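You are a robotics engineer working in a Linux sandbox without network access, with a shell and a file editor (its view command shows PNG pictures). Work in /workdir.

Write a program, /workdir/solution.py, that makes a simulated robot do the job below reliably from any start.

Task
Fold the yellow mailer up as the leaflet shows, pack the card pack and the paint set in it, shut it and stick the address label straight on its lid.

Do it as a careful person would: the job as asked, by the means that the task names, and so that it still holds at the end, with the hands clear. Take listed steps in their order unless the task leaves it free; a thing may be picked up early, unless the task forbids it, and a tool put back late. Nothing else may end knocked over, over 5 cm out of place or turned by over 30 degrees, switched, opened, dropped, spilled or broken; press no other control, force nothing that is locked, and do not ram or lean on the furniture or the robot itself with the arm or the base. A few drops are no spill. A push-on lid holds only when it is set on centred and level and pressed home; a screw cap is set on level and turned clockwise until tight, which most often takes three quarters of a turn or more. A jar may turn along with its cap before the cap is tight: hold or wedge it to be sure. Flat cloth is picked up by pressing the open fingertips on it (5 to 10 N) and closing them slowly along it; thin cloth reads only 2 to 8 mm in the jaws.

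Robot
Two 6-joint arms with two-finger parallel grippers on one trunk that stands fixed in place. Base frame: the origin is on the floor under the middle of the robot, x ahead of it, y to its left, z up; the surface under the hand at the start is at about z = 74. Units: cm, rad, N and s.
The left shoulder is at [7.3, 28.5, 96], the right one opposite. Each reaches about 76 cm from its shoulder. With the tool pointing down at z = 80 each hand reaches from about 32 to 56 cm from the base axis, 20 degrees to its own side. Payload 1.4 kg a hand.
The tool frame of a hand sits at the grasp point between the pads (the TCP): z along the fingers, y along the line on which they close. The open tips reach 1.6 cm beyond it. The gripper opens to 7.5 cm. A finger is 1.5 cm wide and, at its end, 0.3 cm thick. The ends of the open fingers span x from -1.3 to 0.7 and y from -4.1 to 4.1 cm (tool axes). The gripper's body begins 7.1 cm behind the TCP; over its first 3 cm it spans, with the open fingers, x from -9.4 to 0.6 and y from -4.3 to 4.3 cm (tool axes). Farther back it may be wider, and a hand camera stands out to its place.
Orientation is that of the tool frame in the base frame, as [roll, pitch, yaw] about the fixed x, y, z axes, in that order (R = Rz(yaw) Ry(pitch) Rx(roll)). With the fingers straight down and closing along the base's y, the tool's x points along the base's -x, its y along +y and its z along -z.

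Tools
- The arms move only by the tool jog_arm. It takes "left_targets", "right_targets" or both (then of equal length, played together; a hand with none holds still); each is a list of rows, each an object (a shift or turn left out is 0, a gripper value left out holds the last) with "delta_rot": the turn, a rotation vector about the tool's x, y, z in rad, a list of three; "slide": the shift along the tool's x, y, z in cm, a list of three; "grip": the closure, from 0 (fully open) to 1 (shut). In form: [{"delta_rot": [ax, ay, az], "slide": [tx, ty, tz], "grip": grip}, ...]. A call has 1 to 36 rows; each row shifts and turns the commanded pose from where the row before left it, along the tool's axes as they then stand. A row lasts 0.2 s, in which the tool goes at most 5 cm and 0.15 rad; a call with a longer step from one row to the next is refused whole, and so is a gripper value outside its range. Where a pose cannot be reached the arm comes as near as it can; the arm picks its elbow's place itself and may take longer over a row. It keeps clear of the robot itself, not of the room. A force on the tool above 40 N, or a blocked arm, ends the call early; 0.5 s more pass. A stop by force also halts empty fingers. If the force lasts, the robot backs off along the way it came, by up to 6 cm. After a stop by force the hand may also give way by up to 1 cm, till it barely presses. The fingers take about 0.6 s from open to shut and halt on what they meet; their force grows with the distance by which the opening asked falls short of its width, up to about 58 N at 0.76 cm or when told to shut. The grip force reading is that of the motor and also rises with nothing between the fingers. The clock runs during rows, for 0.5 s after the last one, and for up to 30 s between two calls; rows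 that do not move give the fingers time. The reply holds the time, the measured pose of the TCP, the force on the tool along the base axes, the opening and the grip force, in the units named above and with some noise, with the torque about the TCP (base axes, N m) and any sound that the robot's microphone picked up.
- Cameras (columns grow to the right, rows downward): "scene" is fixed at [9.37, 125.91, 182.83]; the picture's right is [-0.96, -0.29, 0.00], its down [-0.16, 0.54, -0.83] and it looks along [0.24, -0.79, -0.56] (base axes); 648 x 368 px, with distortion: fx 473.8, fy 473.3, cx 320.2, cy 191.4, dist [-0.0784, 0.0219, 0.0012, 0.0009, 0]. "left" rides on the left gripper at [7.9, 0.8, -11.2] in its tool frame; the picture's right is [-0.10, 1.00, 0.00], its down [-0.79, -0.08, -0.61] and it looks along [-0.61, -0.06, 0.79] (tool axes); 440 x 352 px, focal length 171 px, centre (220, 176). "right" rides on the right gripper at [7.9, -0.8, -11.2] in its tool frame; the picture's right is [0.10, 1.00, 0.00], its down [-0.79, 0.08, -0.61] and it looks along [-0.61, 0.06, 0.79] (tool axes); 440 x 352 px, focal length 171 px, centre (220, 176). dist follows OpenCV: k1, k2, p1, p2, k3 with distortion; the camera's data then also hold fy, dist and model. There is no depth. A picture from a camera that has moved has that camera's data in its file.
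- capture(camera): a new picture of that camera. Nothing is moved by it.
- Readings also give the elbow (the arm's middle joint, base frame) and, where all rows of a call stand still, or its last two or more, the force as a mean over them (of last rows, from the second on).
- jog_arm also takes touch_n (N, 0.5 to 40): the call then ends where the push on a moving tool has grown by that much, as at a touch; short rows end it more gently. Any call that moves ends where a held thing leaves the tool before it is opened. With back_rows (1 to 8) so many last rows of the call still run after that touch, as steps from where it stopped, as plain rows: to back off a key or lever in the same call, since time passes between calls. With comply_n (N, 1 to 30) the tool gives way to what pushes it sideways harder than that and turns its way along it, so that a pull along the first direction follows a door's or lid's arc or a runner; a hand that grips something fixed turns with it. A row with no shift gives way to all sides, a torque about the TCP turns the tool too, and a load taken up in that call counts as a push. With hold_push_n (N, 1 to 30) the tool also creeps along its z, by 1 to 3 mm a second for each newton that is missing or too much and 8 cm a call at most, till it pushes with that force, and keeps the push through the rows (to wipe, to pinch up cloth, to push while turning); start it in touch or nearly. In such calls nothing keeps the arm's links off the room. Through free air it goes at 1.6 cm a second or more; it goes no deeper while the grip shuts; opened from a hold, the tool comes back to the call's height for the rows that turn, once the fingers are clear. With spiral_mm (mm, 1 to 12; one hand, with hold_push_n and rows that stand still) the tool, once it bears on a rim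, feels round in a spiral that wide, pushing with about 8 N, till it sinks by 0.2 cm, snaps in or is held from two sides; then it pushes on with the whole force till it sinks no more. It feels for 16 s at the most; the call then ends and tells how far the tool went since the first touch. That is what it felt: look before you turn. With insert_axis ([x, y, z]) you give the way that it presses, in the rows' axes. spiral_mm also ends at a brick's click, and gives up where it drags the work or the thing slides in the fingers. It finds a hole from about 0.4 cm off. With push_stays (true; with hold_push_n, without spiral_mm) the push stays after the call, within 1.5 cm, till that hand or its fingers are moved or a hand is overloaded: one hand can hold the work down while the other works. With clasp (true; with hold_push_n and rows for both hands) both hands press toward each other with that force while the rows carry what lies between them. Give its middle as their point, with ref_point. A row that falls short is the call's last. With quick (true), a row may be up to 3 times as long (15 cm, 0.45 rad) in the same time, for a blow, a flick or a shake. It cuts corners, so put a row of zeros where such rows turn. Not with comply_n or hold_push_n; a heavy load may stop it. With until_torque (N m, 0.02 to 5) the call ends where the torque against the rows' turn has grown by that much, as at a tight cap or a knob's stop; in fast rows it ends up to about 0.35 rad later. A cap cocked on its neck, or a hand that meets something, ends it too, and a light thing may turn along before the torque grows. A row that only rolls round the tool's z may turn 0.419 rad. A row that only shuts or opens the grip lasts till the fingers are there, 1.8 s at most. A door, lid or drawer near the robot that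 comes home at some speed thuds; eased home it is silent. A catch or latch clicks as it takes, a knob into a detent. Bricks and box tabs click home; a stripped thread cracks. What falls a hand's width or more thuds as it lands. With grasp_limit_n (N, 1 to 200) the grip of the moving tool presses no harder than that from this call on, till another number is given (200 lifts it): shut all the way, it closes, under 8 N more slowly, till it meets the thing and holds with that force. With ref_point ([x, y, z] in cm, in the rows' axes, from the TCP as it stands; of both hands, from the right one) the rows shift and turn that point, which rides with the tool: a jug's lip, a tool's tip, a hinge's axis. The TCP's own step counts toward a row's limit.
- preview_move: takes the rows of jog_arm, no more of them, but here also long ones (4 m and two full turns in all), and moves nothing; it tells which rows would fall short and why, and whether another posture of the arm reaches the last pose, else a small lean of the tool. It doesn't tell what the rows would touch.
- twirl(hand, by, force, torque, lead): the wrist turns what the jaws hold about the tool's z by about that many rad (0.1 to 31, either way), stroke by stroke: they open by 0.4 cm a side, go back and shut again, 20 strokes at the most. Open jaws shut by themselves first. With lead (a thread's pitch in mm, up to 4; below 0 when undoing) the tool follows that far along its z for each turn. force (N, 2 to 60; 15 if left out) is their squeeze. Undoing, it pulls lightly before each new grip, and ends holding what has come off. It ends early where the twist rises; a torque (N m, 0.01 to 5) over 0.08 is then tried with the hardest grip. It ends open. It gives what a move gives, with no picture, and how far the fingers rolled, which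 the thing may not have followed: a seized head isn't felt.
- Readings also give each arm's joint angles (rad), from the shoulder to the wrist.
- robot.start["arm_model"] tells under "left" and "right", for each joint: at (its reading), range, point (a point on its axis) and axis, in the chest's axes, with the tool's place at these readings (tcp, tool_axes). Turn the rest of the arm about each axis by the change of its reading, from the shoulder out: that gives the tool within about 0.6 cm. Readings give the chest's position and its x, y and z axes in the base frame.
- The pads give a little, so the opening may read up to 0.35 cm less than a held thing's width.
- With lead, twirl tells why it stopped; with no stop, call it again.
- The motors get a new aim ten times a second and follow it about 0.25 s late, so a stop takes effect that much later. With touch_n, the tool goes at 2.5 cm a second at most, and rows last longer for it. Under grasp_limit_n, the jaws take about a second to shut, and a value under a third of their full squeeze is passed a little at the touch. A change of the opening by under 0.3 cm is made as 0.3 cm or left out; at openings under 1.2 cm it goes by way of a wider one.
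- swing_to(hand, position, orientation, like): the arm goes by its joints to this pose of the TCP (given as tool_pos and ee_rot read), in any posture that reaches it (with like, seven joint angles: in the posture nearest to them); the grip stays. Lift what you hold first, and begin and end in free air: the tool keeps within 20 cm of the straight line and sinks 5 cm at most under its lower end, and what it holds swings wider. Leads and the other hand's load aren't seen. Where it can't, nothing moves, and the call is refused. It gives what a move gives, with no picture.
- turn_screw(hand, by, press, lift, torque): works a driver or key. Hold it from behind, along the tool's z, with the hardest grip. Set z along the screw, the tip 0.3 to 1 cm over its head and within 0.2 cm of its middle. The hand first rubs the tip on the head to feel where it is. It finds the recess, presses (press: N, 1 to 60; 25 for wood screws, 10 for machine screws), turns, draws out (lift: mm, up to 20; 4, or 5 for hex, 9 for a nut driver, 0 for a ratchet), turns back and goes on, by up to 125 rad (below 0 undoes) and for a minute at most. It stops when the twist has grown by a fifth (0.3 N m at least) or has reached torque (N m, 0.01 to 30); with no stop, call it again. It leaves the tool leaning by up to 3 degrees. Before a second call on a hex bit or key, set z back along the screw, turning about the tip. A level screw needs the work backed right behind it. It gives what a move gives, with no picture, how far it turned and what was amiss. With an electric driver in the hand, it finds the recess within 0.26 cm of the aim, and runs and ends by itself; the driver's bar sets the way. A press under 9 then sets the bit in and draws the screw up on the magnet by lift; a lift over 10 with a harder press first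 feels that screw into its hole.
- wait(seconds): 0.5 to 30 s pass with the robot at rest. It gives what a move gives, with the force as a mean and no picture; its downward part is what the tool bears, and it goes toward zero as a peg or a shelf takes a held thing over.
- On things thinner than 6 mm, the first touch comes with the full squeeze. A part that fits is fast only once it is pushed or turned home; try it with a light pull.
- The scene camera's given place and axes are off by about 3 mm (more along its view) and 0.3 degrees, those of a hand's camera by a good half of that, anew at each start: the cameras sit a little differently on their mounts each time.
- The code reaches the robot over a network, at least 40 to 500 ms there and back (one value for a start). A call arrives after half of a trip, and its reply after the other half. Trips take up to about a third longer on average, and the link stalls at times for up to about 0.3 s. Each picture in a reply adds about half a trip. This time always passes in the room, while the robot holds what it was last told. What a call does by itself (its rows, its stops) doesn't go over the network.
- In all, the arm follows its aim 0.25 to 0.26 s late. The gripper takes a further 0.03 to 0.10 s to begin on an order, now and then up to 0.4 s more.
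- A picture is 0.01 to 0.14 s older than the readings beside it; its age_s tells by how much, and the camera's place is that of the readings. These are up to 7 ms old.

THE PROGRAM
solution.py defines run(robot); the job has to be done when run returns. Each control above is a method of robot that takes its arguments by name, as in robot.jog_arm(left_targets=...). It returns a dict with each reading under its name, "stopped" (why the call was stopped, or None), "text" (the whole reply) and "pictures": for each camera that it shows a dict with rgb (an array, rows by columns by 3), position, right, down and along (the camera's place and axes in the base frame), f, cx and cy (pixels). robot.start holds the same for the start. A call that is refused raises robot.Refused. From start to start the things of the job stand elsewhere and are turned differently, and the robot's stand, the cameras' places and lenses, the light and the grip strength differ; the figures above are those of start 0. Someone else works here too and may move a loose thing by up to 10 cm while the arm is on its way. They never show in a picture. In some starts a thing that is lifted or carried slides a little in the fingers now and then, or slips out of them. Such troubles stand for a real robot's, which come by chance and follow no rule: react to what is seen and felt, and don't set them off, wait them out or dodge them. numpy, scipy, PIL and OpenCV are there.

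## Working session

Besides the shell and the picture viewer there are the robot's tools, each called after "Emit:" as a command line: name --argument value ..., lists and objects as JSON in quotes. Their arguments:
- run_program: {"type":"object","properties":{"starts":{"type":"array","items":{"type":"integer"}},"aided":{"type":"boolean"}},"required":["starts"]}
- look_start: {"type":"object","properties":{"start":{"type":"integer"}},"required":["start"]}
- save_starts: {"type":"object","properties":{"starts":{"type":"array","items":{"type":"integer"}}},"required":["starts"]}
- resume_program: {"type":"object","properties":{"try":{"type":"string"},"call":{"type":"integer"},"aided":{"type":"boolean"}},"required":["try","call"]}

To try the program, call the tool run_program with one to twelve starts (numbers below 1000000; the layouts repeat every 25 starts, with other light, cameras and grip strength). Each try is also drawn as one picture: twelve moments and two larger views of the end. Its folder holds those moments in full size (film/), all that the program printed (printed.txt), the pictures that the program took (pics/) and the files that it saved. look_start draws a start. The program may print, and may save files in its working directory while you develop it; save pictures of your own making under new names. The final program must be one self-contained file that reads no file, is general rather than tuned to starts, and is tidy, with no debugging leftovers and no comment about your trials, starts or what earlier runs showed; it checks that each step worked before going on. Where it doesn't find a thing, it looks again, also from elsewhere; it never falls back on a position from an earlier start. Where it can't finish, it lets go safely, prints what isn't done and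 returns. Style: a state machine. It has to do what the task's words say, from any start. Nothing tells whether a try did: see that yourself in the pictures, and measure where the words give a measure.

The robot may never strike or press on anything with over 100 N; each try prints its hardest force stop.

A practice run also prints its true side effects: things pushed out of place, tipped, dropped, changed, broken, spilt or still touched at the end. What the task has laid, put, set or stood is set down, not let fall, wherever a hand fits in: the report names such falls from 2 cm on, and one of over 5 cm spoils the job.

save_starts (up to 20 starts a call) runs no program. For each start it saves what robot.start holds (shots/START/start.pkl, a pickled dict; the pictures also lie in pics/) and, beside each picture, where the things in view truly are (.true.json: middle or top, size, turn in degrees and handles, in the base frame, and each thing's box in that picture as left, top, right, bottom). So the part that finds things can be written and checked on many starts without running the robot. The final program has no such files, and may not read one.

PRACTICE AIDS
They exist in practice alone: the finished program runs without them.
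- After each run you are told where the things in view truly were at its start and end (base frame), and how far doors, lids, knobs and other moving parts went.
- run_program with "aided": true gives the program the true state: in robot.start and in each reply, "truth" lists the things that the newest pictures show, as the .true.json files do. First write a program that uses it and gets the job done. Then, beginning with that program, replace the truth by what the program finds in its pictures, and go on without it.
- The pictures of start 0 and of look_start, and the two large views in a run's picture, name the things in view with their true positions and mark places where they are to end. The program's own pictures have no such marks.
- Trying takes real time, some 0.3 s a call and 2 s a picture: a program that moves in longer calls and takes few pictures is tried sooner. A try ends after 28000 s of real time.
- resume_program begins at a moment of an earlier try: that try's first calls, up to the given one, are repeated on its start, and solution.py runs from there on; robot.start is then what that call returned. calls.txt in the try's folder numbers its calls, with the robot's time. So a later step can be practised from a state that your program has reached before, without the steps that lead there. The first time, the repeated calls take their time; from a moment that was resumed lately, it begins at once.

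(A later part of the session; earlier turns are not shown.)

```bash
cd /workdir; cat src/b_arm.py
```

```text
# ---------------------------------------------------------------- moving

class Trouble(Exception):
    """A step could not be done as planned; the job looks again and retries."""


# A true tool pose, the jaws' opening, and the force and moment to exert there.
Target = namedtuple('Target', 'pose opening push', defaults=(None, np.zeros(6)))
USUAL_ERRORS = np.r_[np.zeros(18), 0, 0.001, -0.0005, 0.009, 0.013, 0.006]


def pressing(M, opening, force, side=0.0):
    """Target that exerts a force with the fingertips, `side` cm off the middle."""
    lever = M[:3, :3] @ vec(0, side, TIP) / 100
    return Target(M, opening, np.r_[force, np.cross(lever, force)])


class Hand:
    """One arm: its readings, its calibration and what it was last told."""

    def __init__(self, side, reply):
        self.side, self.name = side, 'left' if side > 0 else 'right'
        self.errors = USUAL_ERRORS.copy()
        self.busy = None
        self.update(reply)
        self.rebase()

    def update(self, reply):
        R = Rotation.from_euler('xyz', reply[self.name + '_ee_rot']).as_matrix()
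        self.read = pose(R, reply[self.name + '_tool_pos'])
        self.q = inverse(self.side, self.read)[0]
        self.opening = reply[self.name + '_opening']

    def rebase(self):
        """Take the measured pose as the commanded one, as the robot does after a stop."""
        self.commanded, self.commanded_q, self.wanted_q = self.read, self.q, self.q
        self.lead, self.trim = np.zeros(6), np.zeros(6)
        self.target = Target(self.pose, self.opening)

    @property
    def load(self):
        """Joint torques beyond friction."""
        lag = self.commanded_q - self.q
        return (lag - np.clip(lag, -FRICTION, FRICTION)) * STIFFNESS

    @property
    def pose(self):
        return true_pose(self.side, self.q, self.errors, self.load)

    def tip(self, side=0):
        return apply(self.pose, (0, side * self.opening / 2, TIP))

    def joints_for(self, M):
        """The joint readings at which the tool truly has this pose."""
        read = M
        for _ in range(3):
            q, _ = inverse(self.side, read)
            read = chain(self.side, q)[0] @ inv(true_pose(self.side, q, self.errors)) @ M
        return inverse(self.side, read)[0]

    def room(self, M):
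        """How far poses are from the arm's limits, in a measure like centimetres."""
        q, slack = inverse(self.side, M)
        q = q - self.errors[:6]
        return np.minimum(20 * np.minimum(q - LIMITS[:, 0], LIMITS[:, 1] - q).min(-1), 2 * slack) - 1.2

    def balls(self):
        return arm_balls(self.side, self.target.pose, self.target.opening)

    def command(self, target):
        """Pose to command for a target: ahead of it by the friction and the load."""
        q = self.joints_for(target.pose)
        self.lead = np.clip(self.lead + 3 * (q - self.wanted_q), -FRICTION, FRICTION)
        self.wanted_q, self.target = q, target
        load = torques(self.side, q, target.push[:3], target.pose[:3, 3], target.push[3:])
        q = q + self.lead + self.trim + load * (1 / STIFFNESS + self.errors[18:24])
        self.commanded_q = np.clip(q, LIMITS[:, 0] + 0.01, LIMITS[:, 1] - 0.01)
        return chain(self.side, self.commanded_q)[0]

    def line(self, targets, speed, spin):
        """Targets at even steps along straight lines."""
        steps, last = [], self.target
        for goal in targets:
            goal = goal if isinstance(goal, Target) else Target(goal)
            if goal.opening is None:
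                goal = goal._replace(opening=last.opening)
            shift, angle = distance(last.pose, goal.pose)
            count = int(np.ceil(max(shift / speed, angle / spin, abs(goal.opening - last.opening) / 1.5,
                                    np.abs(goal.push - last.push).max() / 6, 0.5)))
            for t in np.arange(1, count + 1) / count:
                steps.append(Target(blend(last.pose, goal.pose, t), last.opening * (1 - t) + goal.opening * t,
                                    last.push * (1 - t) + goal.push * t))
            last = goal
        return steps


def block(M, size):
    """An obstacle: a box that stands on the pose M."""
    return inv(M @ pose(None, (0, 0, size[2] / 2))), vec(*size) / 2


def outside(obstacle, points):
    """Distance of points from an obstacle."""
    into, half = obstacle
    beyond = np.abs(apply(into, points)) - half
    return np.linalg.norm(np.maximum(beyond, 0), axis=-1) + np.minimum(beyond.max(-1), 0)


FIXTURES = {'table': block(flat_pose(60, 0, 0, TABLE - 10), (120, 240, 10)),
            'trunk': block(flat_pose(0, 0, 0, 60), (35, 90, 29.5)),
            'leaflet': block(flat_pose(78, 0, 0), (22, 200, 30))}


class Arms:
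    """Both arms, with a map of what they must keep clear of."""

    def __init__(self, robot):
        self.robot = robot
        self.hands = {side: Hand(side, robot.start) for side in (1, -1)}
        self.obstacles = dict(FIXTURES)
        self.mailer = None
        self.clicks = 0
        self.random = np.random.default_rng(0)

    def other(self, hand):
        return self.hands[-hand.side]

    def take(self, reply):
        for hand in self.hands.values():
            hand.update(reply)
        self.clicks += str(reply.get('heard')).count('click')
        return reply

    def wait(self, seconds):
        return self.take(self.robot.wait(seconds=seconds))

    def play(self, paths, **options):
        """Run targets, one a row, for one hand or both. Returns why it stopped, if it did."""
        rows = {hand: [] for hand in paths}
        for i in range(max(map(len, paths.values()))):
            goals = {hand: hand.command(path[min(i, len(path) - 1)]) for hand, path in paths.items()}
            gaps = np.array([distance(hand.commanded, M) for hand, M in goals.items()])
            count = int(np.ceil(max((gaps / (4.8, 0.145)).max(), 0.5)))
            for hand, M in goals.items():
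                begin = hand.commanded
                for t in np.arange(1, count + 1) / count:
                    step = inv(hand.commanded) @ blend(begin, M, t)
                    hand.commanded = hand.commanded @ step
                    rows[hand].append({'slide': step[:3, 3].tolist(), 'delta_rot': rotvec(step[:3, :3]).tolist(),
                                       'grip': float(np.clip(1 - hand.target.opening / OPEN, 0, 1))})
                hand.commanded = M
        for i in range(0, max(map(len, rows.values())), 36):
            batch = {hand.name + '_targets': mine[i:i + 36] for hand, mine in rows.items()}
            reply = self.take(self.robot.jog_arm(**batch, **options))
            if reply['stopped'] or 'short' in reply['text']:
                for hand in paths:
                    hand.rebase()
                return reply['stopped'] or 'a pose was out of reach'
        return None

    def move(self, hand, *targets, speed=2.0, spin=0.1, loose=False, **options):
        """Straight lines through targets. A stop is trouble, but card may slide out of `loose` jaws."""
        stop = self.play({hand: hand.line(targets, speed, spin)}, **options)
        if stop and loose and 'left the tool' in stop:
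            stop = self.play({hand: hand.line(targets[-1:], speed, spin)}, **options)
        if stop:
            raise Trouble(stop)

    def jaws(self, hand, opening, **options):
        """Work the fingers and leave the arm as it is told."""
        rows = [{'grip': float(1 - opening / OPEN)}] * 2
        if self.take(self.robot.jog_arm(**{hand.name + '_targets': rows}, **options))['stopped']:
            hand.rebase()
        hand.target = hand.target._replace(opening=opening)

    def settle(self, hand, tolerance=0.12):
        """In free air, take out what is left between the tool and its target."""
        for _ in range(3):
            shift, angle = distance(hand.pose, hand.target.pose)
            if shift < tolerance and angle < 0.012:
                return
            miss = hand.wanted_q - hand.q
            lead = np.where(np.abs(miss) > 0.0015, np.sign(miss) * FRICTION, hand.lead)
            hand.trim = np.clip(hand.trim + 0.8 * miss * (lead * hand.lead > 0), -0.02, 0.02)
            hand.lead = lead
            self.move(hand, hand.target)

    # -- clearance and routes

    def clearance(self, hand, poses, opening, frames, touching=(), partner=None):
        """For each pose, the least gap of an arm from the room, the mailer's panels and the other arm.

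        The fingers may meet whatever `touching` names; the table stands for flat panels, too."""
        centres = arm_balls(hand.side, poses, opening)
        gaps = panel_gaps(frames, centres) - RADII
        met = np.array([name in touching for name in NAMES]) | ('table' in touching) & (frames[..., 2, 2] > 0.995)
        gaps[..., :FINGERS] += 99 * met[..., None]
        gaps = [gaps.min((1, 2))]
        for name, obstacle in self.obstacles.items():
            gaps.append((outside(obstacle, centres) - RADII)[:, FINGERS * (name in touching):].min(1))
        if partner is not None:
            apart = cdist(centres.reshape(-1, 3), partner.reshape(-1, 3)) - np.resize(RADII, partner.size // 3)
            gaps.append((apart.min(1).reshape(len(poses), -1) - RADII).min(1) - 1)
        return np.min(gaps, axis=0)

    def route(self, hand, goal, opening):
        """A path of poses to the goal that is straight in the joints between a few waypoints."""
        begin, side = hand.target.pose, hand.side
        gaps = partial(self.clearance, hand, opening=max(opening, hand.target.opening),
                       frames=self.mailer.frames, partner=self.other(hand).balls())
        ends = np.array([begin, goal])
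        tight = gaps(ends)

        def leg(a, b):
            count = int(np.ceil(max(np.abs((b - a) * (50, 50, 40, 32, 28, 22)).sum() / 4.5, 1)))
            poses = chain(side, np.linspace(a, b, count + 1)[1:])[0]
            need = (tight - 0.3 + 0.15 * cdist(poses[:, :3, 3], ends[:, :3, 3])).min(1)
            return list(poses) if np.all(gaps(poses) >= np.minimum(need, 2.0)) else None

        rest = vec(0.1, 0.1, 1.4, 1.2, 1.57, 0)
        for attempt in range(400):
            lifts = self.random.uniform(0, min(attempt, 15), 2) * (attempt > 0)
            stops = [inverse(side, M)[0] for M in
                     (begin, shifted(begin, lifts[0] * Z), shifted(goal, lifts[1] * Z), goal)]
            if attempt > 12:
                middle = (stops[1] + stops[2]) / 2
                stops.insert(2, middle + (rest - middle) * self.random.uniform(0, 1.2, 6))
            stops[1:-1] = np.clip(stops[1:-1], LIMITS[:, 0] + 0.12, LIMITS[:, 1] - 0.12)
            path = []
            for a, b in zip(stops, stops[1:]):
                poses = leg(a, b)
                if poses is None:
                    break
                path += poses
            else:
                return path
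        raise Trouble('no free way for the %s hand' % hand.name)

    def travel(self, hand, goal, opening=None):
        """Go through free air to a pose."""
        opening = hand.target.opening if opening is None else opening
        path, kept = self.route(hand, goal, opening), [hand.target.pose]
        for M, after in zip(path, path[1:]):
            shift, angle = distance(kept[-1], after)
            if shift > 4.3 or angle > 0.125:
                kept.append(M)
        hand.trim = np.zeros(6)
        self.move(hand, *(Target(M, opening) for M in kept[1:] + [goal]), speed=4.5, spin=0.135)
```

```bash
cd /workdir; cat src/d_fold.py
```

```text
# ---------------------------------------------------------------- working flaps

# A way to do something: the hand, its (pose, opening, mailer) at key moments, its settings, its cost.
Way = namedtuple('Way', 'hand keys settings cost')
WIDTH = {name: ((outline - crease[:2]) @ away[:2]).max() for name, (_, crease, away, outline) in PANELS.items()}
INSET, ROOT, GAPE = 1.0, 1.5, 4.6
LENGTH = {name: np.ptp(outline @ away[1::-1]) for name, (_, _, away, outline) in PANELS.items()}
YIELD = 0.0135    # N m that bend one centimetre of a crease for good


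def back_off(M, by):
    return M @ pose(None, (0, 0, -by))


def span(begin, end, step):
    return np.linspace(begin, end, int(abs(end - begin) / step) + 2)


def unfold(mailer, story):
    """The states that a list of changes (flap angles, or 'place') leads through."""
    for change in story:
        mailer = mailer.but(change)
        yield mailer


def between(a, b, t):
    return Mailer(blend(a.place, b.place, t), {name: a.angles[name] * (1 - t) + b.angles[name] * t for name in NAMES})


def milestones(mailer, story):
    """The states of a story from its start on, with one more between every two."""
    states = [mailer, *unfold(mailer, story)]
    return states + [between(a, b, 0.5) for a, b in zip(states, states[1:])]


def outward(flap):
    """The direction off a flap's outer face, but level where that would lead down."""
    return unit(np.maximum(-flap[:3, 2], (-1, -1, 0)))


def grasp(name, stance, depth):
    """Tool pose in a flap's frame with so much of the flap between the fingers."""
    along, slant, facing = stance
    R = turn(X, -90) @ turn(Y, slant) @ aim(-Z, facing * X)
    return tip_at(R, (along, max(WIDTH[name] - depth, ROOT) + 0.6 * abs(sind(slant)), 0))


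class Folder(Arms):
    """The ways of getting hold of a flap and bending it."""

    def choose(self, ways, touching, what, partner=None):
        """The way with the most room for its cost; room beyond 2 cm counts for little.

        The other arm counts as an obstacle if it has to stay where it is."""
        def score(room, cost):
            return np.minimum(np.minimum(room, 1.6 + 0.2 * room), 2.8) - cost

        best, best_score = None, -np.inf
        for hand in dict.fromkeys(way.hand for way in ways):
            mine = [way for way in ways if way.hand is hand]
            other = self.other(hand).balls() if partner is None and self.other(hand).busy else partner
            poses = np.array([[key[0] for key in way.keys] for way in mine])
            costs, rooms = np.array([way.cost for way in mine]), hand.room(poses).min(1)
            order = np.argsort(-score(rooms, costs), kind='stable')
            for i in range(0, len(order), 12):
                some = [k for k in order[i:i + 12] if rooms[k] > 0 and score(rooms[k], costs[k]) > best_score]
                if not some:
                    continue
                keys = [key for k in some for key in mine[k].keys]
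                gaps = self.clearance(hand, poses[some].reshape(-1, 4, 4), np.array([key[1] for key in keys]),
                                      np.array([key[2].frames for key in keys]), touching, other)
                for k, room in zip(some, np.minimum(rooms[some], gaps.reshape(len(some), -1).min(1))):
                    if room > 0 and score(room, costs[k]) > best_score:
                        best, best_score = mine[k], score(room, costs[k])
        if best is None:
            raise Trouble('no room to ' + what)
        return best._replace(cost=2.8 - best_score)

    def park(self, hand):
        goal = pose(aim(vec(0.15, -0.25 * hand.side, -1), vec(-1, 0.8 * hand.side, 0)), (31, 30 * hand.side, 95))
        if distance(hand.target.pose, goal)[0] > 1:
            self.travel(hand, goal)

    def arrive(self, way, opening):
        """Bring a hand to the first pose of a way and look at the mailer from there."""
        other = self.other(way.hand)
        if not other.busy:
            self.park(other)
        self.travel(way.hand, way.keys[0][0], opening)
        before = self.mailer.place
        self.look(way.hand)
        shift, angle = distance(before, self.mailer.place)
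        if shift > 2 or angle > 0.12:
            raise Trouble('the mailer has moved')

    # -- raising a flap from the table

    def astride(self, name, stance, inset, lean, opening):
        """Jaws astride a crease, one fingertip on the card `inset` inside it, leaning inward about that tip."""
        along, slant, facing = stance
        frame = self.mailer.flap(name, 0)
        R = frame[:3, :3] @ turn(X, lean) @ turn(Y, slant) @ aim(-Z, facing * X)
        return tip_at(R, apply(frame, (along, -inset, CARD / 2 + 0.4 * abs(sind(slant)))), facing * opening / 2)

    def pinning(self, name, stance, inset, lean, opening, force=16):
        return pressing(self.astride(name, stance, inset, lean, opening), opening, -force * Z, stance[2] * opening / 2)

    def plan_flip(self, name, hands, alongs):
        ways = []
        for lean in (48, 42, 36, 30):
            raised = self.mailer.but({name: lean})
            for stance in product(alongs, (0, 12, -12, 25, -25), (1, -1)):
                at = partial(self.astride, name, stance, INSET, opening=OPEN)
                keys = [(shifted(at(0), 5 * Z), OPEN, self.mailer), (at(0), OPEN, self.mailer), (at(lean), OPEN, raised)]
                ways += [Way(hand, keys, (stance, lean), abs(stance[1]) / 40 + (48 - lean) / 12) for hand in hands]
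        return self.choose(ways, ['table', name], 'flip a flap')

    def flip(self, name, way):
        """Pin the card with one finger, catch the flap's edge with the other and tip the hand over."""
        hand, (stance, lean) = way.hand, way.settings
        rest = self.mailer.angles[name]
        inset = INSET if rest > 8 else min(INSET, (OPEN - WIDTH[name]) / 2 + 0.1)
        at = partial(self.pinning, name, stance, inset)
        reach = WIDTH[name] * cosd(rest) + inset
        asked = reach - 2.4
        self.move(hand, Target(shifted(at(-3, OPEN).pose, 0.7 * Z), OPEN))
        self.settle(hand)
        self.move(hand, at(-3, OPEN, force=0), at(-3, OPEN), speed=0.7)
        self.play({hand: [at(-3, reach)._replace(opening=asked)]}, grasp_limit_n=13)
        self.clench(hand)
        caught = hand.opening
        self.play({hand: [at(a, max(caught - a / 35, asked))._replace(opening=asked) for a in span(0, lean, 3.5)]})
        hand.target = hand.target._replace(opening=hand.opening)
        self.move(hand, at(lean - 12, OPEN, force=4), Target(shifted(at(5, OPEN).pose, 5 * Z)), spin=0.14)

    def clench(self, hand):
        """Wait until closing jaws stand still."""
        for _ in range(4):
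            before = hand.opening
            self.wait(0.5)
            if abs(hand.opening - before) < 0.06:
                return

    # -- pinching a flap that stands off the table

    def around(self, name, stance, depth, angle):
        """Half-open jaws, set for a flap at `angle`, round its edge as it stands.

        Gives the pose clear of the edge, the pose with the outer finger on it, and how deep it is in the jaws."""
        flap = self.mailer.flap(name, angle)
        edge = apply(self.mailer.flap(name), (0, WIDTH[name], -CARD / 2))
        depth = min(depth, (edge[2] - TABLE - 0.35 - 0.6 * abs(sind(stance[1]))) / max(flap[2, 1], 0.1))
        M = shifted(flap @ grasp(name, stance, depth), edge - apply(flap, (0, WIDTH[name], -GAPE / 2)))
        gap = GAPE / 2 - min((angle - self.mailer.angles[name]) / 30, 1.1)
        return shifted(M, gap * outward(flap)), M, depth

    def plan_pinch(self, name, hands, alongs, stories, depth=2.4, slants=(0, 12, -12, 25, -25)):
        """A stance in which to pinch a flap, and then to lead it through one of the stories."""
        ways = []
        for bend in (0, 18, 35, 47, 57):
            angle = self.mailer.angles[name] + bend
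            plots = [milestones(self.mailer.but({name: angle}), story) for story in stories]
            for stance in product(alongs, slants, (1, -1)):
                M, _, deep = self.around(name, stance, depth, angle)
                hold = grasp(name, stance, deep)
                for rank, states in enumerate(plots):
                    keys = [(back_off(M, deep + 3.5), GAPE, self.mailer), (M, GAPE, self.mailer)]
                    keys += [(state.flap(name) @ hold, CARD, state) for state in states]
                    cost = abs(stance[1]) / 60 + (bend / 50) ** 2 + 0.4 * rank
                    ways += [Way(hand, keys, (stance, depth, angle, stories[rank]), cost) for hand in hands]
        return self.choose(ways, ['table', name], 'pinch a flap')

    def pinch(self, name, way):
        hand, (stance, depth, angle, _) = way.hand, way.settings
        self.arrive(way, GAPE)
        clear, M, depth = self.around(name, stance, depth, angle)
        self.move(hand, back_off(clear, depth + 2), clear)
        self.settle(hand, 0.2)
        flap, bend = self.mailer.flap(name, angle), max(angle - self.mailer.angles[name], 0)
        near = depth * np.tan(np.radians(bend)) + 0.6
        closed = shifted(M, (near - GAPE) / 2 * flap[:3, 2])
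        self.move(hand, M, Target(closed, near), speed=0.6)
        self.move(hand, Target(shifted(closed, bend / 80 * outward(flap)), 0), grasp_limit_n=12)
        self.rests = dict(self.mailer.angles)
        self.mailer = self.mailer.but({name: angle})
        self.grip(hand, name, grasp(name, stance, depth))

    # -- leading a pinched flap

    def grip(self, hand, name, hold):
        M = self.mailer.flap(name) @ hold
        self.move(hand, Target(M, 0), speed=0.7, grasp_limit_n=45)
        self.clench(hand)
        if not 0.12 < hand.opening < 0.8:
            raise Trouble('the flap is not between the fingers')
        hand.busy = name, hold

    def bending(self, mailer, name, point, press):
        """Force and moment at a point of a flap that keep its creases bent.

        With `press`, the flap also has to hold the mailer down with that force."""
        screws, moments = [], []
        while name != 'base':
            angle, frame = mailer.angles[name], mailer.flap(name)
            give = 7 + 0.42 * abs(angle)
            self.rests[name] = np.clip(self.rests[name], angle - give, angle + give)
            if name[0] != 'rim':
                screws.append(np.r_[np.cross(frame[:3, 0], point - frame[:3, 3]) / 100, frame[:3, 0]])
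                moments.append(YIELD * LENGTH[name] * (angle - self.rests[name]) / give)
            name = PANELS[name][0]
        down = vec(0, 0, -press, 0, 0, 0)
        scale = vec(0.3, 0.3, 0, 0.04, 0.04, 0.04) if press else np.repeat((1, 0.04), 3)
        return down + scale * np.linalg.lstsq(np.array(screws) * scale, moments - np.array(screws) @ down, rcond=0.05)[0]

    def lead(self, hand, story, press=0):
        """Take the pinched flap through a story."""
        name, hold = hand.busy
        targets = []
        for state in unfold(self.mailer, story):
            shift, angle = distance(self.mailer.flap(name) @ hold, state.flap(name) @ hold)
            for t in span(0, 1, 1 / (max(angle / 0.07, shift / 1.2) + 0.1))[1:]:
                now = between(self.mailer, state, t)
                M = now.flap(name) @ hold
                targets.append(Target(M, 0, self.bending(now, name, M[:3, 3], press)))
            self.mailer = state
        self.move(hand, *targets)

    def relax(self, hand, names, press=0):
        """Ease the creases back to where they will rest."""
        self.lead(hand, [{name: self.rests[name] for name in names}], press)

    def let_go(self, hand):
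        M, hand.busy = hand.target.pose, None
        self.move(hand, Target(M, 0), Target(M, 3), Target(M, 3), back_off(M, 7))

    # -- holding the mailer down

    def plan_hold(self, hand, beside):
        """Shut fingers on the base, out of the way in which the other hand will work."""
        partner = arm_balls(-hand.side, np.array([key[0] for key in beside.keys]), np.array([key[1] for key in beside.keys]))
        ways, states = [], [self.mailer] + [key[2] for key in beside.keys[::-2]]
        for x, y, ahead, inward, roll in product((3, 5.5), (-1, 2.2), (0, 0.3, 0.6), (0.3, 0.6, 0.9), range(-90, 91, 30)):
            R = aim(vec(ahead, -inward * hand.side, -1), turn(Z, roll) @ -X)
            M = tip_at(R, apply(self.mailer.place, (-x * hand.side, y, CARD + 0.1)))
            ways.append(Way(hand, [(shifted(M, 6 * Z), 0.5, self.mailer)] + [(M, 0.5, state) for state in states],
                            inv(self.mailer.place) @ M, np.hypot(ahead, inward - 0.6) + 0.1 * x))
        return self.choose(ways, ['table'], 'hold the mailer down', partner=partner)

    def steadied(self, hand, plan, force=20):
        """A way from `plan`, with the other hand holding the mailer down clear of it."""
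        holder = self.other(hand)
        if holder.busy:
            with suppress(Trouble):
                way = plan()
                if way.cost < 2.4:
                    return way
            self.lift_off(holder)
        way = plan()
        hold = self.plan_hold(holder, way)
        self.arrive(hold, 0.5)
        M = self.mailer.place @ hold.settings
        self.move(holder, shifted(M, 0.7 * Z), M, pressing(M, 0.5, -force * Z), speed=1.5)
        holder.busy = True
        return way

    def lift_off(self, hand):
        M, hand.busy = hand.target.pose, None
        self.move(hand, M, shifted(M, 7 * Z))

    # -- sweeping a flap round with shut fingers

    def behind(self, mailer, name, R, spot):
        """Shut fingers that just touch the outer face of a flap, their tips near a spot of it."""
        flap, index = mailer.flap(name), NAMES.index(name)
        away = outward(flap)
        upright = abs(flap[2, 0]) < 0.5
        radius = spot[1] - 0.06 * max(90 - mailer.angles[name], 0) * upright
        M, shifts = tip_at(R, apply(flap, (spot[0], radius, 0))), np.arange(0, 8, 0.05)
        balls = apply(M, HAND_BALLS[:FINGERS, :3]) + shifts[:, None, None] * away
        gaps = panel_gaps(mailer.frames, balls.reshape(-1, 3))[index].reshape(-1, FINGERS) - RADII[:FINGERS]
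        return shifted(M, shifts[gaps.min(1) < 0].max(initial=0) * away)

    def swept(self, name, angle):
        """The mailer with a flap pushed to an angle; a wall gives a little when its ear is pushed."""
        parent = PANELS[name][0]
        give = 8 * np.clip((angle - 90) / 60, 0, 1) * (parent != 'base')
        return self.mailer.but({name: angle, parent: self.mailer.angles[parent] - give})

    def plan_sweep(self, name, hand, angle, spot):
        states = [self.swept(name, a) for a in np.linspace(self.mailer.angles[name] - 14, angle, 5)]
        ways = []
        for ahead, inward, roll in product((0, 0.2, 0.4, 0.6), (0, 0.2, 0.4, 0.6), range(-90, 91, 30)):
            R = aim(vec(ahead, -inward * hand.side, -1), turn(Z, roll) @ -X)
            keys = [(self.behind(state, name, R, spot), 0, state) for state in states]
            ways.append(Way(hand, [(shifted(keys[0][0], 5 * Z), 0, self.mailer)] + keys, (R, spot, angle),
                            np.hypot(ahead, inward - 0.2) + 0.6 * abs(R[1, 0])))
        return self.choose(ways, [name, 'table'], 'sweep a flap round')

    def sweep(self, name, way):
        hand, (R, spot, angle) = way.hand, way.settings
        self.arrive(way, 0)
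        begin = self.mailer.angles[name]
        rest = max(0.58 * angle, begin)

        def at(a, rest):
            state = self.swept(name, a)
            force = YIELD * LENGTH[name] * np.clip((a - rest) / (7 + 0.42 * a), 0, 1) / spot[1] * 100
            return pressing(self.behind(state, name, R, spot), 0, force * state.flap(name)[:3, 2])

        start = at(begin - 14, begin)
        self.move(hand, shifted(start.pose, 4 * Z), start, *(at(a, begin) for a in span(begin, angle, 12)))
        self.wait(1)
        self.move(hand, *(at(a, rest) for a in span(angle, rest - 12, 18)[1:]), shifted(at(rest - 12, rest).pose, 6 * Z))
        self.mailer = self.mailer.but({name: rest})

    # -- rolling a side wall over

    def cup(self, side, outer, bent, lean, slack, slant, y):
        """Jaws round a side wall: one fingertip on the inner wall, the other `slack` cm outside the outer wall."""
        rim = np.clip((bent - 135) * 1.3, 0, 90)
        mailer = self.mailer.but({('outer', side): outer, ('rim', side): rim, ('inner', side): bent - rim})
        R = mailer.flap(('outer', side), 0)[:3, :3] @ turn(X, -lean) @ turn(Y, slant * side) @ aim(-Z, side * X)
        touch = apply(mailer.flap(('inner', side)), (-y * side, 3.5, -CARD / 2))
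        corner, across = mailer.flap(('rim', side))[:3, 3], side * R[:, 1]
        normal = -mailer.flap(('outer', side))[:3, 2]
        opening = max(across @ (touch - corner), normal @ (corner - touch) / -(normal @ across)) + CARD / 2 + slack
        opening = np.clip(opening, 0.6, OPEN)
        return tip_at(R, touch, side * opening / 2), opening, mailer

    def cup_path(self, side, stance, step):
        (slant, lean), outer = stance, self.mailer.angles['outer', side]
        bent = self.mailer.angles['rim', side] + self.mailer.angles['inner', side]
        stages = np.array([(outer, bent - 22, lean, 1.5, slant, 0.5), (outer + 10, 88, lean, 0.6, slant, 0.5),
                           (74, 96, lean, 0, slant, 0.5), (89, 100, min(lean, 42), 0, slant, 0.5),
                           (89, 130, 24, 0, max(slant, 40), 1), (89, 150, 8, 0, max(slant, 44), 1.5)])
        keys = [self.cup(side, *(a * (1 - t) + b * t)) for a, b in zip(stages, stages[1:]) for t in np.arange(0, 1, step)]
        return [(back_off(keys[0][0], 5), keys[0][1], self.mailer)] + keys + [self.cup(side, *stages[-1])]

    def over_wall(self, side, opening, y=3.4, z=1.8):
        """Jaws deep over a rolled wall, the outer finger on it; at the usual depth the hand's heel is on the rim."""
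        R = self.mailer.flap(('outer', side), 0)[:3, :3] @ turn(Y, 48 * side) @ aim(-Z, side * X)
        return tip_at(R, apply(self.mailer.place, (side * (9.45 - opening / 2), y, z)))

    def plan_roll(self, hand, side):
        ways = []
        for stance in product((20, 28, 35, 42), (50, 42, 35)):
            keys = self.cup_path(side, stance, 1)
            keys.append((self.over_wall(side, 2.5, z=3.5), 2.5, keys[-1][2]))
            ways.append(Way(hand, keys, stance, abs(stance[0] - 35) / 50 + (50 - stance[1]) / 15))
        touching = ['table'] + [(part, side) for part in ('outer', 'rim', 'inner', 'front ear', 'back ear')]
        return self.choose(ways, touching, 'roll a side wall')

    def roll(self, side, way):
        """Stand the outer wall up, fold the inner wall down over the ears and squeeze it till the rim gives."""
        hand = way.hand
        self.arrive(way, way.keys[0][1])
        keys, force = self.cup_path(side, way.settings, 0.25), np.zeros(3)
        self.move(hand, *(Target(*key[:2]) for key in keys[:2]), grasp_limit_n=200)
        for i in range(2, len(keys), 2):
            self.move(hand, *(pressing(M, opening, force) for M, opening, _ in keys[i:i + 2]), loose=True)
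            force = np.clip(force + 2 * (apply(hand.target.pose, TIP * Z) - hand.tip()), (-3, -3, -7), (3, 3, 2))
        hand.busy = True
        for _ in range(8):
            self.move(hand, *[pressing(self.over_wall(side, 1, 1.5, 3.6), 0, -5 * Z)] * 4, loose=True)
            if hand.opening < 1.05:
                return
        raise Trouble('the side wall does not close')

    def seat(self, hand, side):
        """Press the rim with the heel of the hand and close the jaws by steps, till the tabs click."""
        def heel(opening, force):
            M = self.over_wall(side, max(opening, 0.9))
            return Target(M, opening, np.r_[-force * Z, np.cross(M[:3, :3] @ vec(0.6, 0, -6.6) / 100, -force * Z)])

        def press(most):
            while -hand.target.push[2] < most - 0.1:
                self.play({hand: [heel(hand.target.opening, min(7 - hand.target.push[2], most))] * 2})

        clicks = self.clicks
        self.move(hand, Target(hand.pose, hand.opening), Target(hand.pose, 1.7), loose=True)
        self.move(hand, Target(self.over_wall(side, 1.7, z=3.2), 1.7), heel(1.7, 2), speed=0.6, loose=True)
        for most in (25, 28, 31):
            self.jaws(hand, 1.1)
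            press(14)
            self.play({hand: [heel(2, 13), heel(2.9, 13), heel(2.9, 13)]})
            for opening in (2.9, 2.4, 1.9, 1.45, 1.0, 1.0, 1.8):
                press(most)
                self.jaws(hand, opening)
                self.wait(0.5)
            if self.clicks > clicks:
                press(most)
                self.move(hand, heel(1.8, 0), loose=True)
                return
        raise Trouble('the tabs do not click')
```

```bash
cd /workdir; cat dev/x5.py dev/h.py dev/hj.py dev/mk dev/o dev/lg dev/lab.py
```

```text
def done(job,h,tag):
    job.look(h); print(' =>',tag,show_angles(job.mailer.angles),job.mailer.place[:2,3],round(yaw_of(job.mailer.place))); checkpoint(job,tag)
def s_flip(job,hs,n,A,need):
    f=job.plan_flip(n,hs,A); job.arrive(f,OPEN)
    for k in range(6):
        if job.mailer.angles[n]>need: break
        job.flip(n,f); job.look(f.hand); print(' flip',job.mailer.angles[n])
        if OFFLINE: job.mailer=job.mailer.but({n:21})
    checkpoint(job,'flipped')
def s_carry(job,hs,*p):
    w=job.plan_pinch('front',hs,[-4.5,4.5],[[{'place':flat_pose(*p)},{'front':a}] for a in (120,110,100)]); job.pinch('front',w); h=w.hand
    job.lead(h,w.settings[-1][:1],press=1); job.lead(h,w.settings[-1][1:],press=6); job.relax(h,['front'],3); job.let_go(h); done(job,h,'carried')
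def s_pre(job,h,n,A,need):
    s_flip(job,[h],n,A,15)
    if job.mailer.angles[n]>need: return
    w=job.plan_pinch(n,[h],A,[[{n:a}] for a in (140,132,124,116)]); job.pinch(n,w)
    job.lead(h,w.settings[-1],press=5); job.relax(h,[n],3); job.let_go(h); done(job,h,'led')
def held(job,h,plan): return plan() if job.mailer.angles['outer',h.side]>80 else job.steadied(h,plan)
def sweeps(s): return [('front',160,(-4*s,4.8),76),(('front ear',s),148,(-.4*s,4),80),(('back ear',s),152,(0,4),82)]
def s_sweeps(job,h,s):
    for n,a,spot,need in sweeps(s):
        for k in range(2):
            if job.mailer.angles[n]<need: job.sweep(n,held(job,h,lambda:job.plan_sweep(n,h,a,spot))); done(job,h,'swept')
def s_nudge(job,h,s):
    job.sweep('front',held(job,h,lambda:job.plan_sweep('front',h,97,(-4*s,4.8)))); done(job,h,'nudged')
def s_lift(job,h,s):
    o,i=('outer',s),('inner',s)
    w=held(job,h,lambda:job.plan_pinch(i,[h],[0,2*s,-2*s],[[{o:48,i:t-48},{o:96,i:t-96}] for t in (120,108,96)],slants=[s*a for a in (0,12,25,35,45)])); job.pinch(i,w)
    job.lead(h,w.settings[-1]); job.relax(h,[o,i]); job.let_go(h); done(job,h,'lifted')
def p_hoist(job,h,s):
    e=('back ear',s); b0=job.mailer.angles['back']
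    return job.plan_pinch(e,[h],[s,0],[[{'back':b}] for b in (95,87,79,71,62,54) if b0+35<b<b0+65 or b0>37 and b==95],depth=2.8,slants=[-s*a for a in (0,10,20,30,40,50)])
def s_brace(job,h,s):
    w=job.plan_pinch('front',[h],[-5*s],[[{'front':89}]],slants=[-s*a for a in (15,25)]); job.pinch('front',w); job.lead(h,w.settings[-1],press=3); job.lead(h,[{}],press=10); checkpoint(job,'braced')
def s_hoist(job,h,s):
    e=('back ear',s); o=job.other(h)
    for k in range(5):
        w=p_hoist(job,h,s); job.pinch(e,w)
        if w.settings[-1][0]['back']>90: break
        job.lead(h,w.settings[-1],press=3); job.relax(h,['back',e],2); job.let_go(h); done(job,h,'hoisted')
    job.lead(h,[{}],press=4); job.relax(o,['front'],2); job.let_go(o); job.park(o)
    job.lead(h,w.settings[-1],press=4); job.lead(h,[{'back':97}],press=9); job.mailer=job.mailer.but({'back':90}); checkpoint(job,'back up')
def s_roll(job,h,s):
    o=job.other(h)
    if s>0: job.lead(o,[{'back':88}],press=9)
    job.roll(s,job.plan_roll(h,s)); done(job,h,'squeezed')
def s_seat(job,h,s):
    o=job.other(h)
    if s>0: job.jaws(h,1.5); job.lead(o,[{'back':97}],press=9)
    if not OFFLINE: job.seat(h,s)
    if OFFLINE: job.mailer=job.mailer.but({(p,s):90 for p in ('outer','rim','inner','front ear','back ear')}); job.move(h,Target(job.over_wall(s,1.6),1.6))
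    job.let_go(o)
    job.move(h,Target(job.over_wall(s,1,1,3.5),1.8),loose=True); job.move(h,pressing(job.over_wall(s,.9,1,3.5),0,-5*Z),loose=True)
    done(job,h,'rolled')
PLAN=[eval('lambda j,L,R:'+c) for c in """s_flip(j,[L,R],'front',[-4.5,4.5,-7,7],20);s_carry(j,[L,R],39,0,-90)
s_pre(j,R,('back ear',1),[0,1,-1],50);s_pre(j,L,('back ear',-1),[0,1,-1],50);s_pre(j,R,('inner',1),[0,2,-2],55);s_pre(j,L,('inner',-1),[0,2,-2],55)
s_sweeps(j,R,1);s_lift(j,R,1);j.lift_off(L);s_brace(j,R,1);s_hoist(j,L,-1)
s_roll(j,R,1);s_seat(j,R,1);s_sweeps(j,L,-1);s_lift(j,L,-1);s_roll(j,L,-1);s_seat(j,L,-1);j.let_go(L);done(j,L,'box')""".replace('\n',';').split(';')]
PLANS={0:PLAN,1:PLAN}
FROM=('056_start1',295,12)
def main(robot):
    job=restore(robot,*FROM[:2]) if FROM and not OFFLINE else fresh_job(robot); job.clicks=0; L,R=job.hands[1],job.hands[-1]
    for f in PLANS[VAR][FROM[2] if FROM and not OFFLINE else 0:]: f(job,L,R)


# ======================= dev harness
import builtins, os, pickle, sys, types
np.set_printoptions(precision=2, suppress=True, linewidth=170)
CAL={1: [-0.00926, -0.00993, 0.01169, -0.03934, -0.02908, 0.07549, -0.00068, 0.00033, -0.00071, 0.08975, 0.12275, -0.22972, 0.0025, -0.01045, 0.00102, -0.48844, 0.34111, 0.36686, 0.0, 0.00123, -0.00084, 0.00912, 0.01441, 0.0054], -1: [-0.00312, -0.00151, 0.01235, 0.01452, -0.00227, -0.01853, -0.00055, -0.00209, -0.00033, 0.10462, 0.05762, 0.2576, -0.00373, -0.02199, 0.00616, 0.95048, 0.142, 0.32079, 0.0, 0.00088, -0.00039, 0.00841, 0.0115, 0.00685]}
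OFFLINE='/runs/' not in os.getcwd()
START=0 if OFFLINE else int(os.getcwd().split('start')[-1]); VAR=START//25
def print(*a,**k):
    if OFFLINE: return builtins.print(*a,**k)
    with open('out.txt','a') as f: builtins.print(*a,file=f,**k)
TN={'front wall':'front','back wall':'back','lid':'lid','tuck flap':'tuck'}
for _s,_w in((1,'right'),(-1,'left')):
    for _a,_b in(('front ear','front ear'),('back ear','back ear'),('lid wing','wing'),('outer wall','outer'),('wall top','rim'),('inner wall','inner')): TN[_w+' '+_a]=(_b,_s)
def short(n): return n[:2] if isinstance(n,str) else 'LR'[n[1]>0]+''.join(w[0] for w in n[0].split())
def show_angles(A): return ' '.join('%s=%.0f'%(short(n),v) for n,v in A.items() if abs(v)>1.4)
class Spy:
    "counts calls, keeps the newest truth, logs"
    def __init__(s,robot,n=0):
        s.robot=robot; s.n=n; s.start=robot.start; s.Refused=robot.Refused; s.truth={}; s.job=None; s.fresh={}; s.time=0; s.note(robot.start)
    def note(s,r):
        s.last=r; s.time=r.get('time',s.time); s.fresh={t['name']:t for t in r.get('truth',[])}; s.truth.update(s.fresh)
    def __getattr__(s,name):
        f=getattr(s.robot,name)
        def g(**k):
            r=f(**k); s.n+=1; s.note(r)
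            for l in r['text'].split('\n'):
                if any(w in l for w in ('lick','sound','thud','heard')): print('  SOUND #%d'%s.n,l[:150],[k for k in r if 'sound' in k or 'hear' in k])
            return r
        return g
    def angles(s,fresh=False): return {TN[n[14:]]:t['now'] for n,t in (s.fresh if fresh else s.truth).items() if 'now' in t and n[14:] in TN}
    def mailer(s):
        t=s.truth['yellow mailer']; m=Mailer(flat_pose(*t['centre'][:2],t['yaw']),s.angles())
        P=[(TN[n[14:]],u['centre']) for n,u in s.fresh.items() if 'now' in u]
        if len(P)>3 and t['tilt']<2:
            c=lambda n:np.r_[(PANELS[n][3].min(0)+PANELS[n][3].max(0))/2,.15]
            L=np.array([apply(inv(m.place)@m.frames[NAMES.index(n)],c(n)) for n,_ in P])[:,:2]; W=np.array([p for _,p in P])[:,:2]
            L=L-L.mean(0); W=W-W.mean(0); yaw=np.degrees(np.arctan2((L[:,0]*W[:,1]-L[:,1]*W[:,0]).sum(),(L*W).sum()))
            m=m.but({'place':flat_pose(*t['centre'][:2],t['yaw']+np.clip(wrap(yaw-t['yaw']),-.5,.5))})
        return m
_play=Arms.play
VERBOSE=True
def _logged(self,paths,**o):
    stop=_play(self,paths,**o); sp=self.robot; r=sp.last
    if VERBOSE or stop:
        B=self.mailer.place if self.mailer else np.eye(4); out='#%d %.0fs'%(sp.n,sp.time)
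        for h in paths:
            M=h.pose; W=paths[h][-1].pose
            out+=' %s %s miss %s %.1f° F %s o%.2f'%(h.name[0],apply(inv(B)@M,(0,0,TIP)).round(1),(B[:3,:3].T@(apply(M,(0,0,TIP))-apply(W,(0,0,TIP)))).round(2),np.degrees(distance(M,W)[1]),(B[:3,:3].T@r[h.name+'_wrist_force']).round(),h.opening)
            d=distance(h.commanded,h.read)
            if d[0]>3: out+=' lag%.1f/%.2f'%d
        extra=[l for l in r['text'].split('\n') if not l.startswith(('left','right','chest','time','truth','stopped')) or 'short' in l]
        A=sp.angles(True); old=getattr(self,'_shown',{}); ch={n:v for n,v in A.items() if abs(v-old.get(n,0))>1.5}; self._shown={**old,**ch}
        out+=' '+' '.join('%s=%.0f'%(short(n),v) for n,v in ch.items())
        t=sp.fresh.get('yellow mailer')
        if t:
            D=inv(B)@flat_pose(*t['centre'][:2],t['yaw'],t['centre'][2]-.15)
            if np.linalg.norm(D[:3,3])>.25 or abs(yaw_of(D))>1.1 or t['tilt']>1: out+=' |box %.1f %.1f %.1f %.0f° t%.0f'%(*D[:3,3],yaw_of(D),t['tilt'])
        print(' '.join(out.split()).replace(' miss ',' m').replace('. ',' ').replace('.]',']').replace('[ ','['),(stop or '')[:75])
    return stop
Arms.play=_logged
def _register():
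    m=types.ModuleType('sol'); sys.modules['sol']=m
    for k,v in list(globals().items()):
        if isinstance(v,type) and v.__module__ in(__name__,'sol'): v.__module__='sol'; setattr(m,k,v)
def checkpoint(job,tag=''):
    if OFFLINE: return
    _register(); sp=job.robot; job.robot=None; pickle.dump((job,sp.truth),open('ck_%d.pkl'%sp.n,'wb')); job.robot=sp
    print('== CK %d %s t=%.0f'%(sp.n,tag,sp.time),show_angles(sp.angles()))
def restore(robot,run,n):
    _register(); job,tr=pickle.load(open('/workdir/runs/%s/ck_%d.pkl'%(run,n),'rb')); job.robot=Spy(robot,n); job.robot.truth={**tr,**job.robot.truth}; return job
def next_variant():
    "successive runs take successive entries of dev/queue"
    q=open('/workdir/dev/queue').read().split(); open('/workdir/dev/queue','w').write(' '.join(q[1:])); print('VARIANT',q[0]); return q[0]

_jaws=Arms.jaws
def _lj(self,hand,o,**k):
    _jaws(self,hand,o,**k); sp=self.robot; r=sp.last
    if OFFLINE: return
    A=sp.angles(True); old=getattr(self,'_shown',{}); ch={n:v for n,v in A.items() if abs(v-old.get(n,0))>1.5}; self._shown={**old,**ch}
    s_=-hand.side; o_,m_,i_=(A.get((n,s_),np.nan) for n in('outer','rim','inner')); tab=' tab %.2f %.2f '%(9.32+6.12*cosd(o_)+.67*cosd(o_+m_)+6.19*cosd(o_+m_+i_),.15+6.12*sind(o_)+.67*sind(o_+m_)+6.19*sind(o_+m_+i_)-.15*abs(cosd(o_+m_+i_)))
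    print(tab+'#%d jaws %.2f>%.2f grip %.0f Fz %.0f'%(sp.n,o,hand.opening,r[hand.name+'_finger_force'],r[hand.name+'_wrist_force'][2]),' '.join('%s=%.0f'%(short(n),v) for n,v in ch.items()),(r['stopped'] or '')[:70])
Arms.jaws=_lj

class Job(Folder):
    def look(self,hand=None,*a,**k):
        sp=self.robot
        if OFFLINE: return
        cam=hand.name if hand else 'scene'
        if cam!='scene' and BOTH: sp.capture(camera='scene')
        r=sp.capture(camera=cam)
        self.mailer=sp.mailer()
        save_shot(self,cam,r)
def save_shot(job,cam,r):
    sp=job.robot
    pickle.dump(dict(cam=cam,pic=r['pictures'][cam],truth=dict(sp.truth),fresh=list(sp.fresh),hands={s:(h.q,h.opening,h.load,h.read) for s,h in job.hands.items()}),open('shot_%03d.pkl'%sp.n,'wb'))
def fresh_job(robot):
    job=Job(Spy(robot)); sp=job.robot
    for s,h in job.hands.items(): h.errors=np.array(CAL[s]); h.rebase()
    if OFFLINE: sp.truth.update(TRUTH)
    job.mailer=sp.mailer(); T=sp.truth
    L=flat_pose(*T['address label']['centre'][:2],T['address label']['yaw'])
    job.obstacles['feeder']=block(L@pose(None,(0,2.6,0)),(12,14.4,7.5))
    a,b=T['card pack'],T['paint set']
    job.obstacles['goods']=block(flat_pose(*((vec(*a['centre'])+b['centre'])/2)[:2],a['yaw']-3.5),(13,21,2.9))
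    return job
def run(robot):
    try: main(robot)
    except Trouble as e: print('TROUBLE',e)

_choose=Folder.choose
QUIET=False; BOTH=True
def eases(self,w,touching,partner):
    P=np.array([k[0] for k in w.keys]); o=self.other(w.hand); p=o.balls() if partner is None and o.busy else partner
    return np.minimum(w.hand.room(P),self.clearance(w.hand,P,np.array([k[1] for k in w.keys]),np.array([k[2].frames for k in w.keys]),touching,p)),p
def _ch(self,ways,touching,what,partner=None):
    if QUIET: return _choose(self,ways,touching,what,partner)
    try: w=_choose(self,ways,touching,what,partner)
    except Trouble:
        w=max(ways,key=lambda w:eases(self,w,touching,partner)[0].min()); e,p=eases(self,w,touching,partner); j=int(np.argmin(e)); print('  best',e.round(1),w.hand.name,desc(w.settings),why(self,w.hand,*w.keys[j],touching,p)); raise
    e,p=eases(self,w,touching,partner); j=int(np.argmin(e))
    print(' >',what,w.hand.name,desc(w.settings),'cost %.1f'%w.cost,'k%d'%j,why(self,w.hand,*w.keys[j],touching,p)); return w
def why(self,hand,M,o,m,touching,partner):
    q,mg=inverse(hand.side,M); q=q-hand.errors[:6]; r=np.minimum(q-LIMITS[:,0],LIMITS[:,1]-q); out=[(20*(r.min()-.06),'j%d'%(r.argmin()+1)),(2*mg-1.2,'reach')]
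    C=arm_balls(hand.side,M,o); F=FINGERS
    for n,ob in self.obstacles.items():
        g=outside(ob,C)-RADII
        if n in touching: g[:F]=99
        out.append((g.min(),'%s/%s'%(n,ball(g.argmin()))))
    g=panel_gaps(m.frames,C)-RADII; g[np.array([n in touching for n in NAMES])|('table' in touching)&(m.frames[:,2,2]>.995),:F]=99; a,b=np.unravel_index(g.argmin(),g.shape); out.append((g.min(),'%s/%s'%(short(NAMES[a]),ball(b))))
    if partner is not None: out.append(((cdist(C,partner.reshape(-1,3))-RADII[:,None]-np.resize(RADII,partner.size//3)).min()-1,'other'))
    return ' '.join('%s:%.1f'%(n,v) for v,n in sorted(out)[:2])
def ball(i):
    F=2*len(FINGER)
    return 'finger%d'%(i%len(FINGER)) if i<F else 'body' if i<F+10 else 'cam' if i<F+14 else 'link%d'%(i-F-14)
def desc(s):
    if isinstance(s,np.ndarray) and s.shape==(4,4) and abs(s[2,2])>.5: return 'xy %.1f %.1f yaw %.0f tilt %.0f'%(s[0,3],s[1,3],yaw_of(s),np.degrees(np.arccos(abs(s[2,2]))))
    if isinstance(s,np.ndarray) and s.shape==(4,4): return 'at %.1f %.1f slant %.0f f%d'%(s[0,3],s[1,3],np.degrees(np.arctan2(-s[0,2],-s[1,2])),np.sign(np.cross(Z,s[:3,2])@s[:3,0]))
    if isinstance(s,np.ndarray) and s.shape==(3,3): return 'yaw %.0f tilt %.0f'%(yaw_of(s),np.degrees(np.arccos(abs(s[2,2]))))
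    if isinstance(s,dict): return ' '.join('%s=%.0f'%(short(n),v) for n,v in s.items() if n!='place')
    if isinstance(s,(tuple,list)): return '('+', '.join(desc(x) for x in s)+')'
    return str(s)
Folder.choose=_ch
#!/bin/bash
cd /workdir; cat src/a_geo.py src/b_arm.py src/d_fold.py dev/h.py dev/hj.py "$@" > solution.py; python3 -c "import ast;ast.parse(open('solution.py').read())"
#!/bin/bash
cd /workdir/dev; python3 offrun.py src/a_geo.py src/b_arm.py src/d_fold.py dev/h.py dev/hj.py dev/$1 2>&1 | grep -v '^#' | cut -c1-260
#!/bin/bash
# lg run [from-pattern]
sed -n "/${2:-.}/,\$p" /workdir/runs/$1/out.txt | grep -v '^#.* o[0-9.]* $' | grep -v '^== CK.*XX' | cut -c1-150
from off import *
g=load('src/a_geo.py','src/b_arm.py','src/d_fold.py',*([f for f in ('src/e_pack.py',) if os.path.exists('/workdir/'+f)]),'dev/h.py','dev/hj.py'); globals().update({k:v for k,v in g.items() if not k.startswith('__')})
def mk(st=1,at=(39,0,-90),**A):
    g['TRUTH']=truth(st); job=fresh_job(Fake(g,st)); N={short(n):n for n in NAMES}
    if at: job.mailer=Mailer(flat_pose(*at),{N[k]:v for k,v in A.items()})
    return job,job.hands[1],job.hands[-1]
def explain(f,key,n=12):
    "best way for each value of key(settings)"
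    old=Folder.choose
    def ch(self,ways,touching,what,partner=None):
        G={}
        for w in ways: G.setdefault((w.hand.name[0],key(w.settings)),[]).append(w)
        for k,W in list(G.items())[:n]:
            w=max(W,key=lambda w:min(eases(self,w,touching,partner)[0].min(),2)-w.cost); e,p=eases(self,w,touching,partner); j=int(np.argmin(e))
            print(k,desc(w.settings),'k%d'%j,why(self,w.hand,*w.keys[j],touching,p))
    Folder.choose=ch
    try: f()
    finally: Folder.choose=old
```

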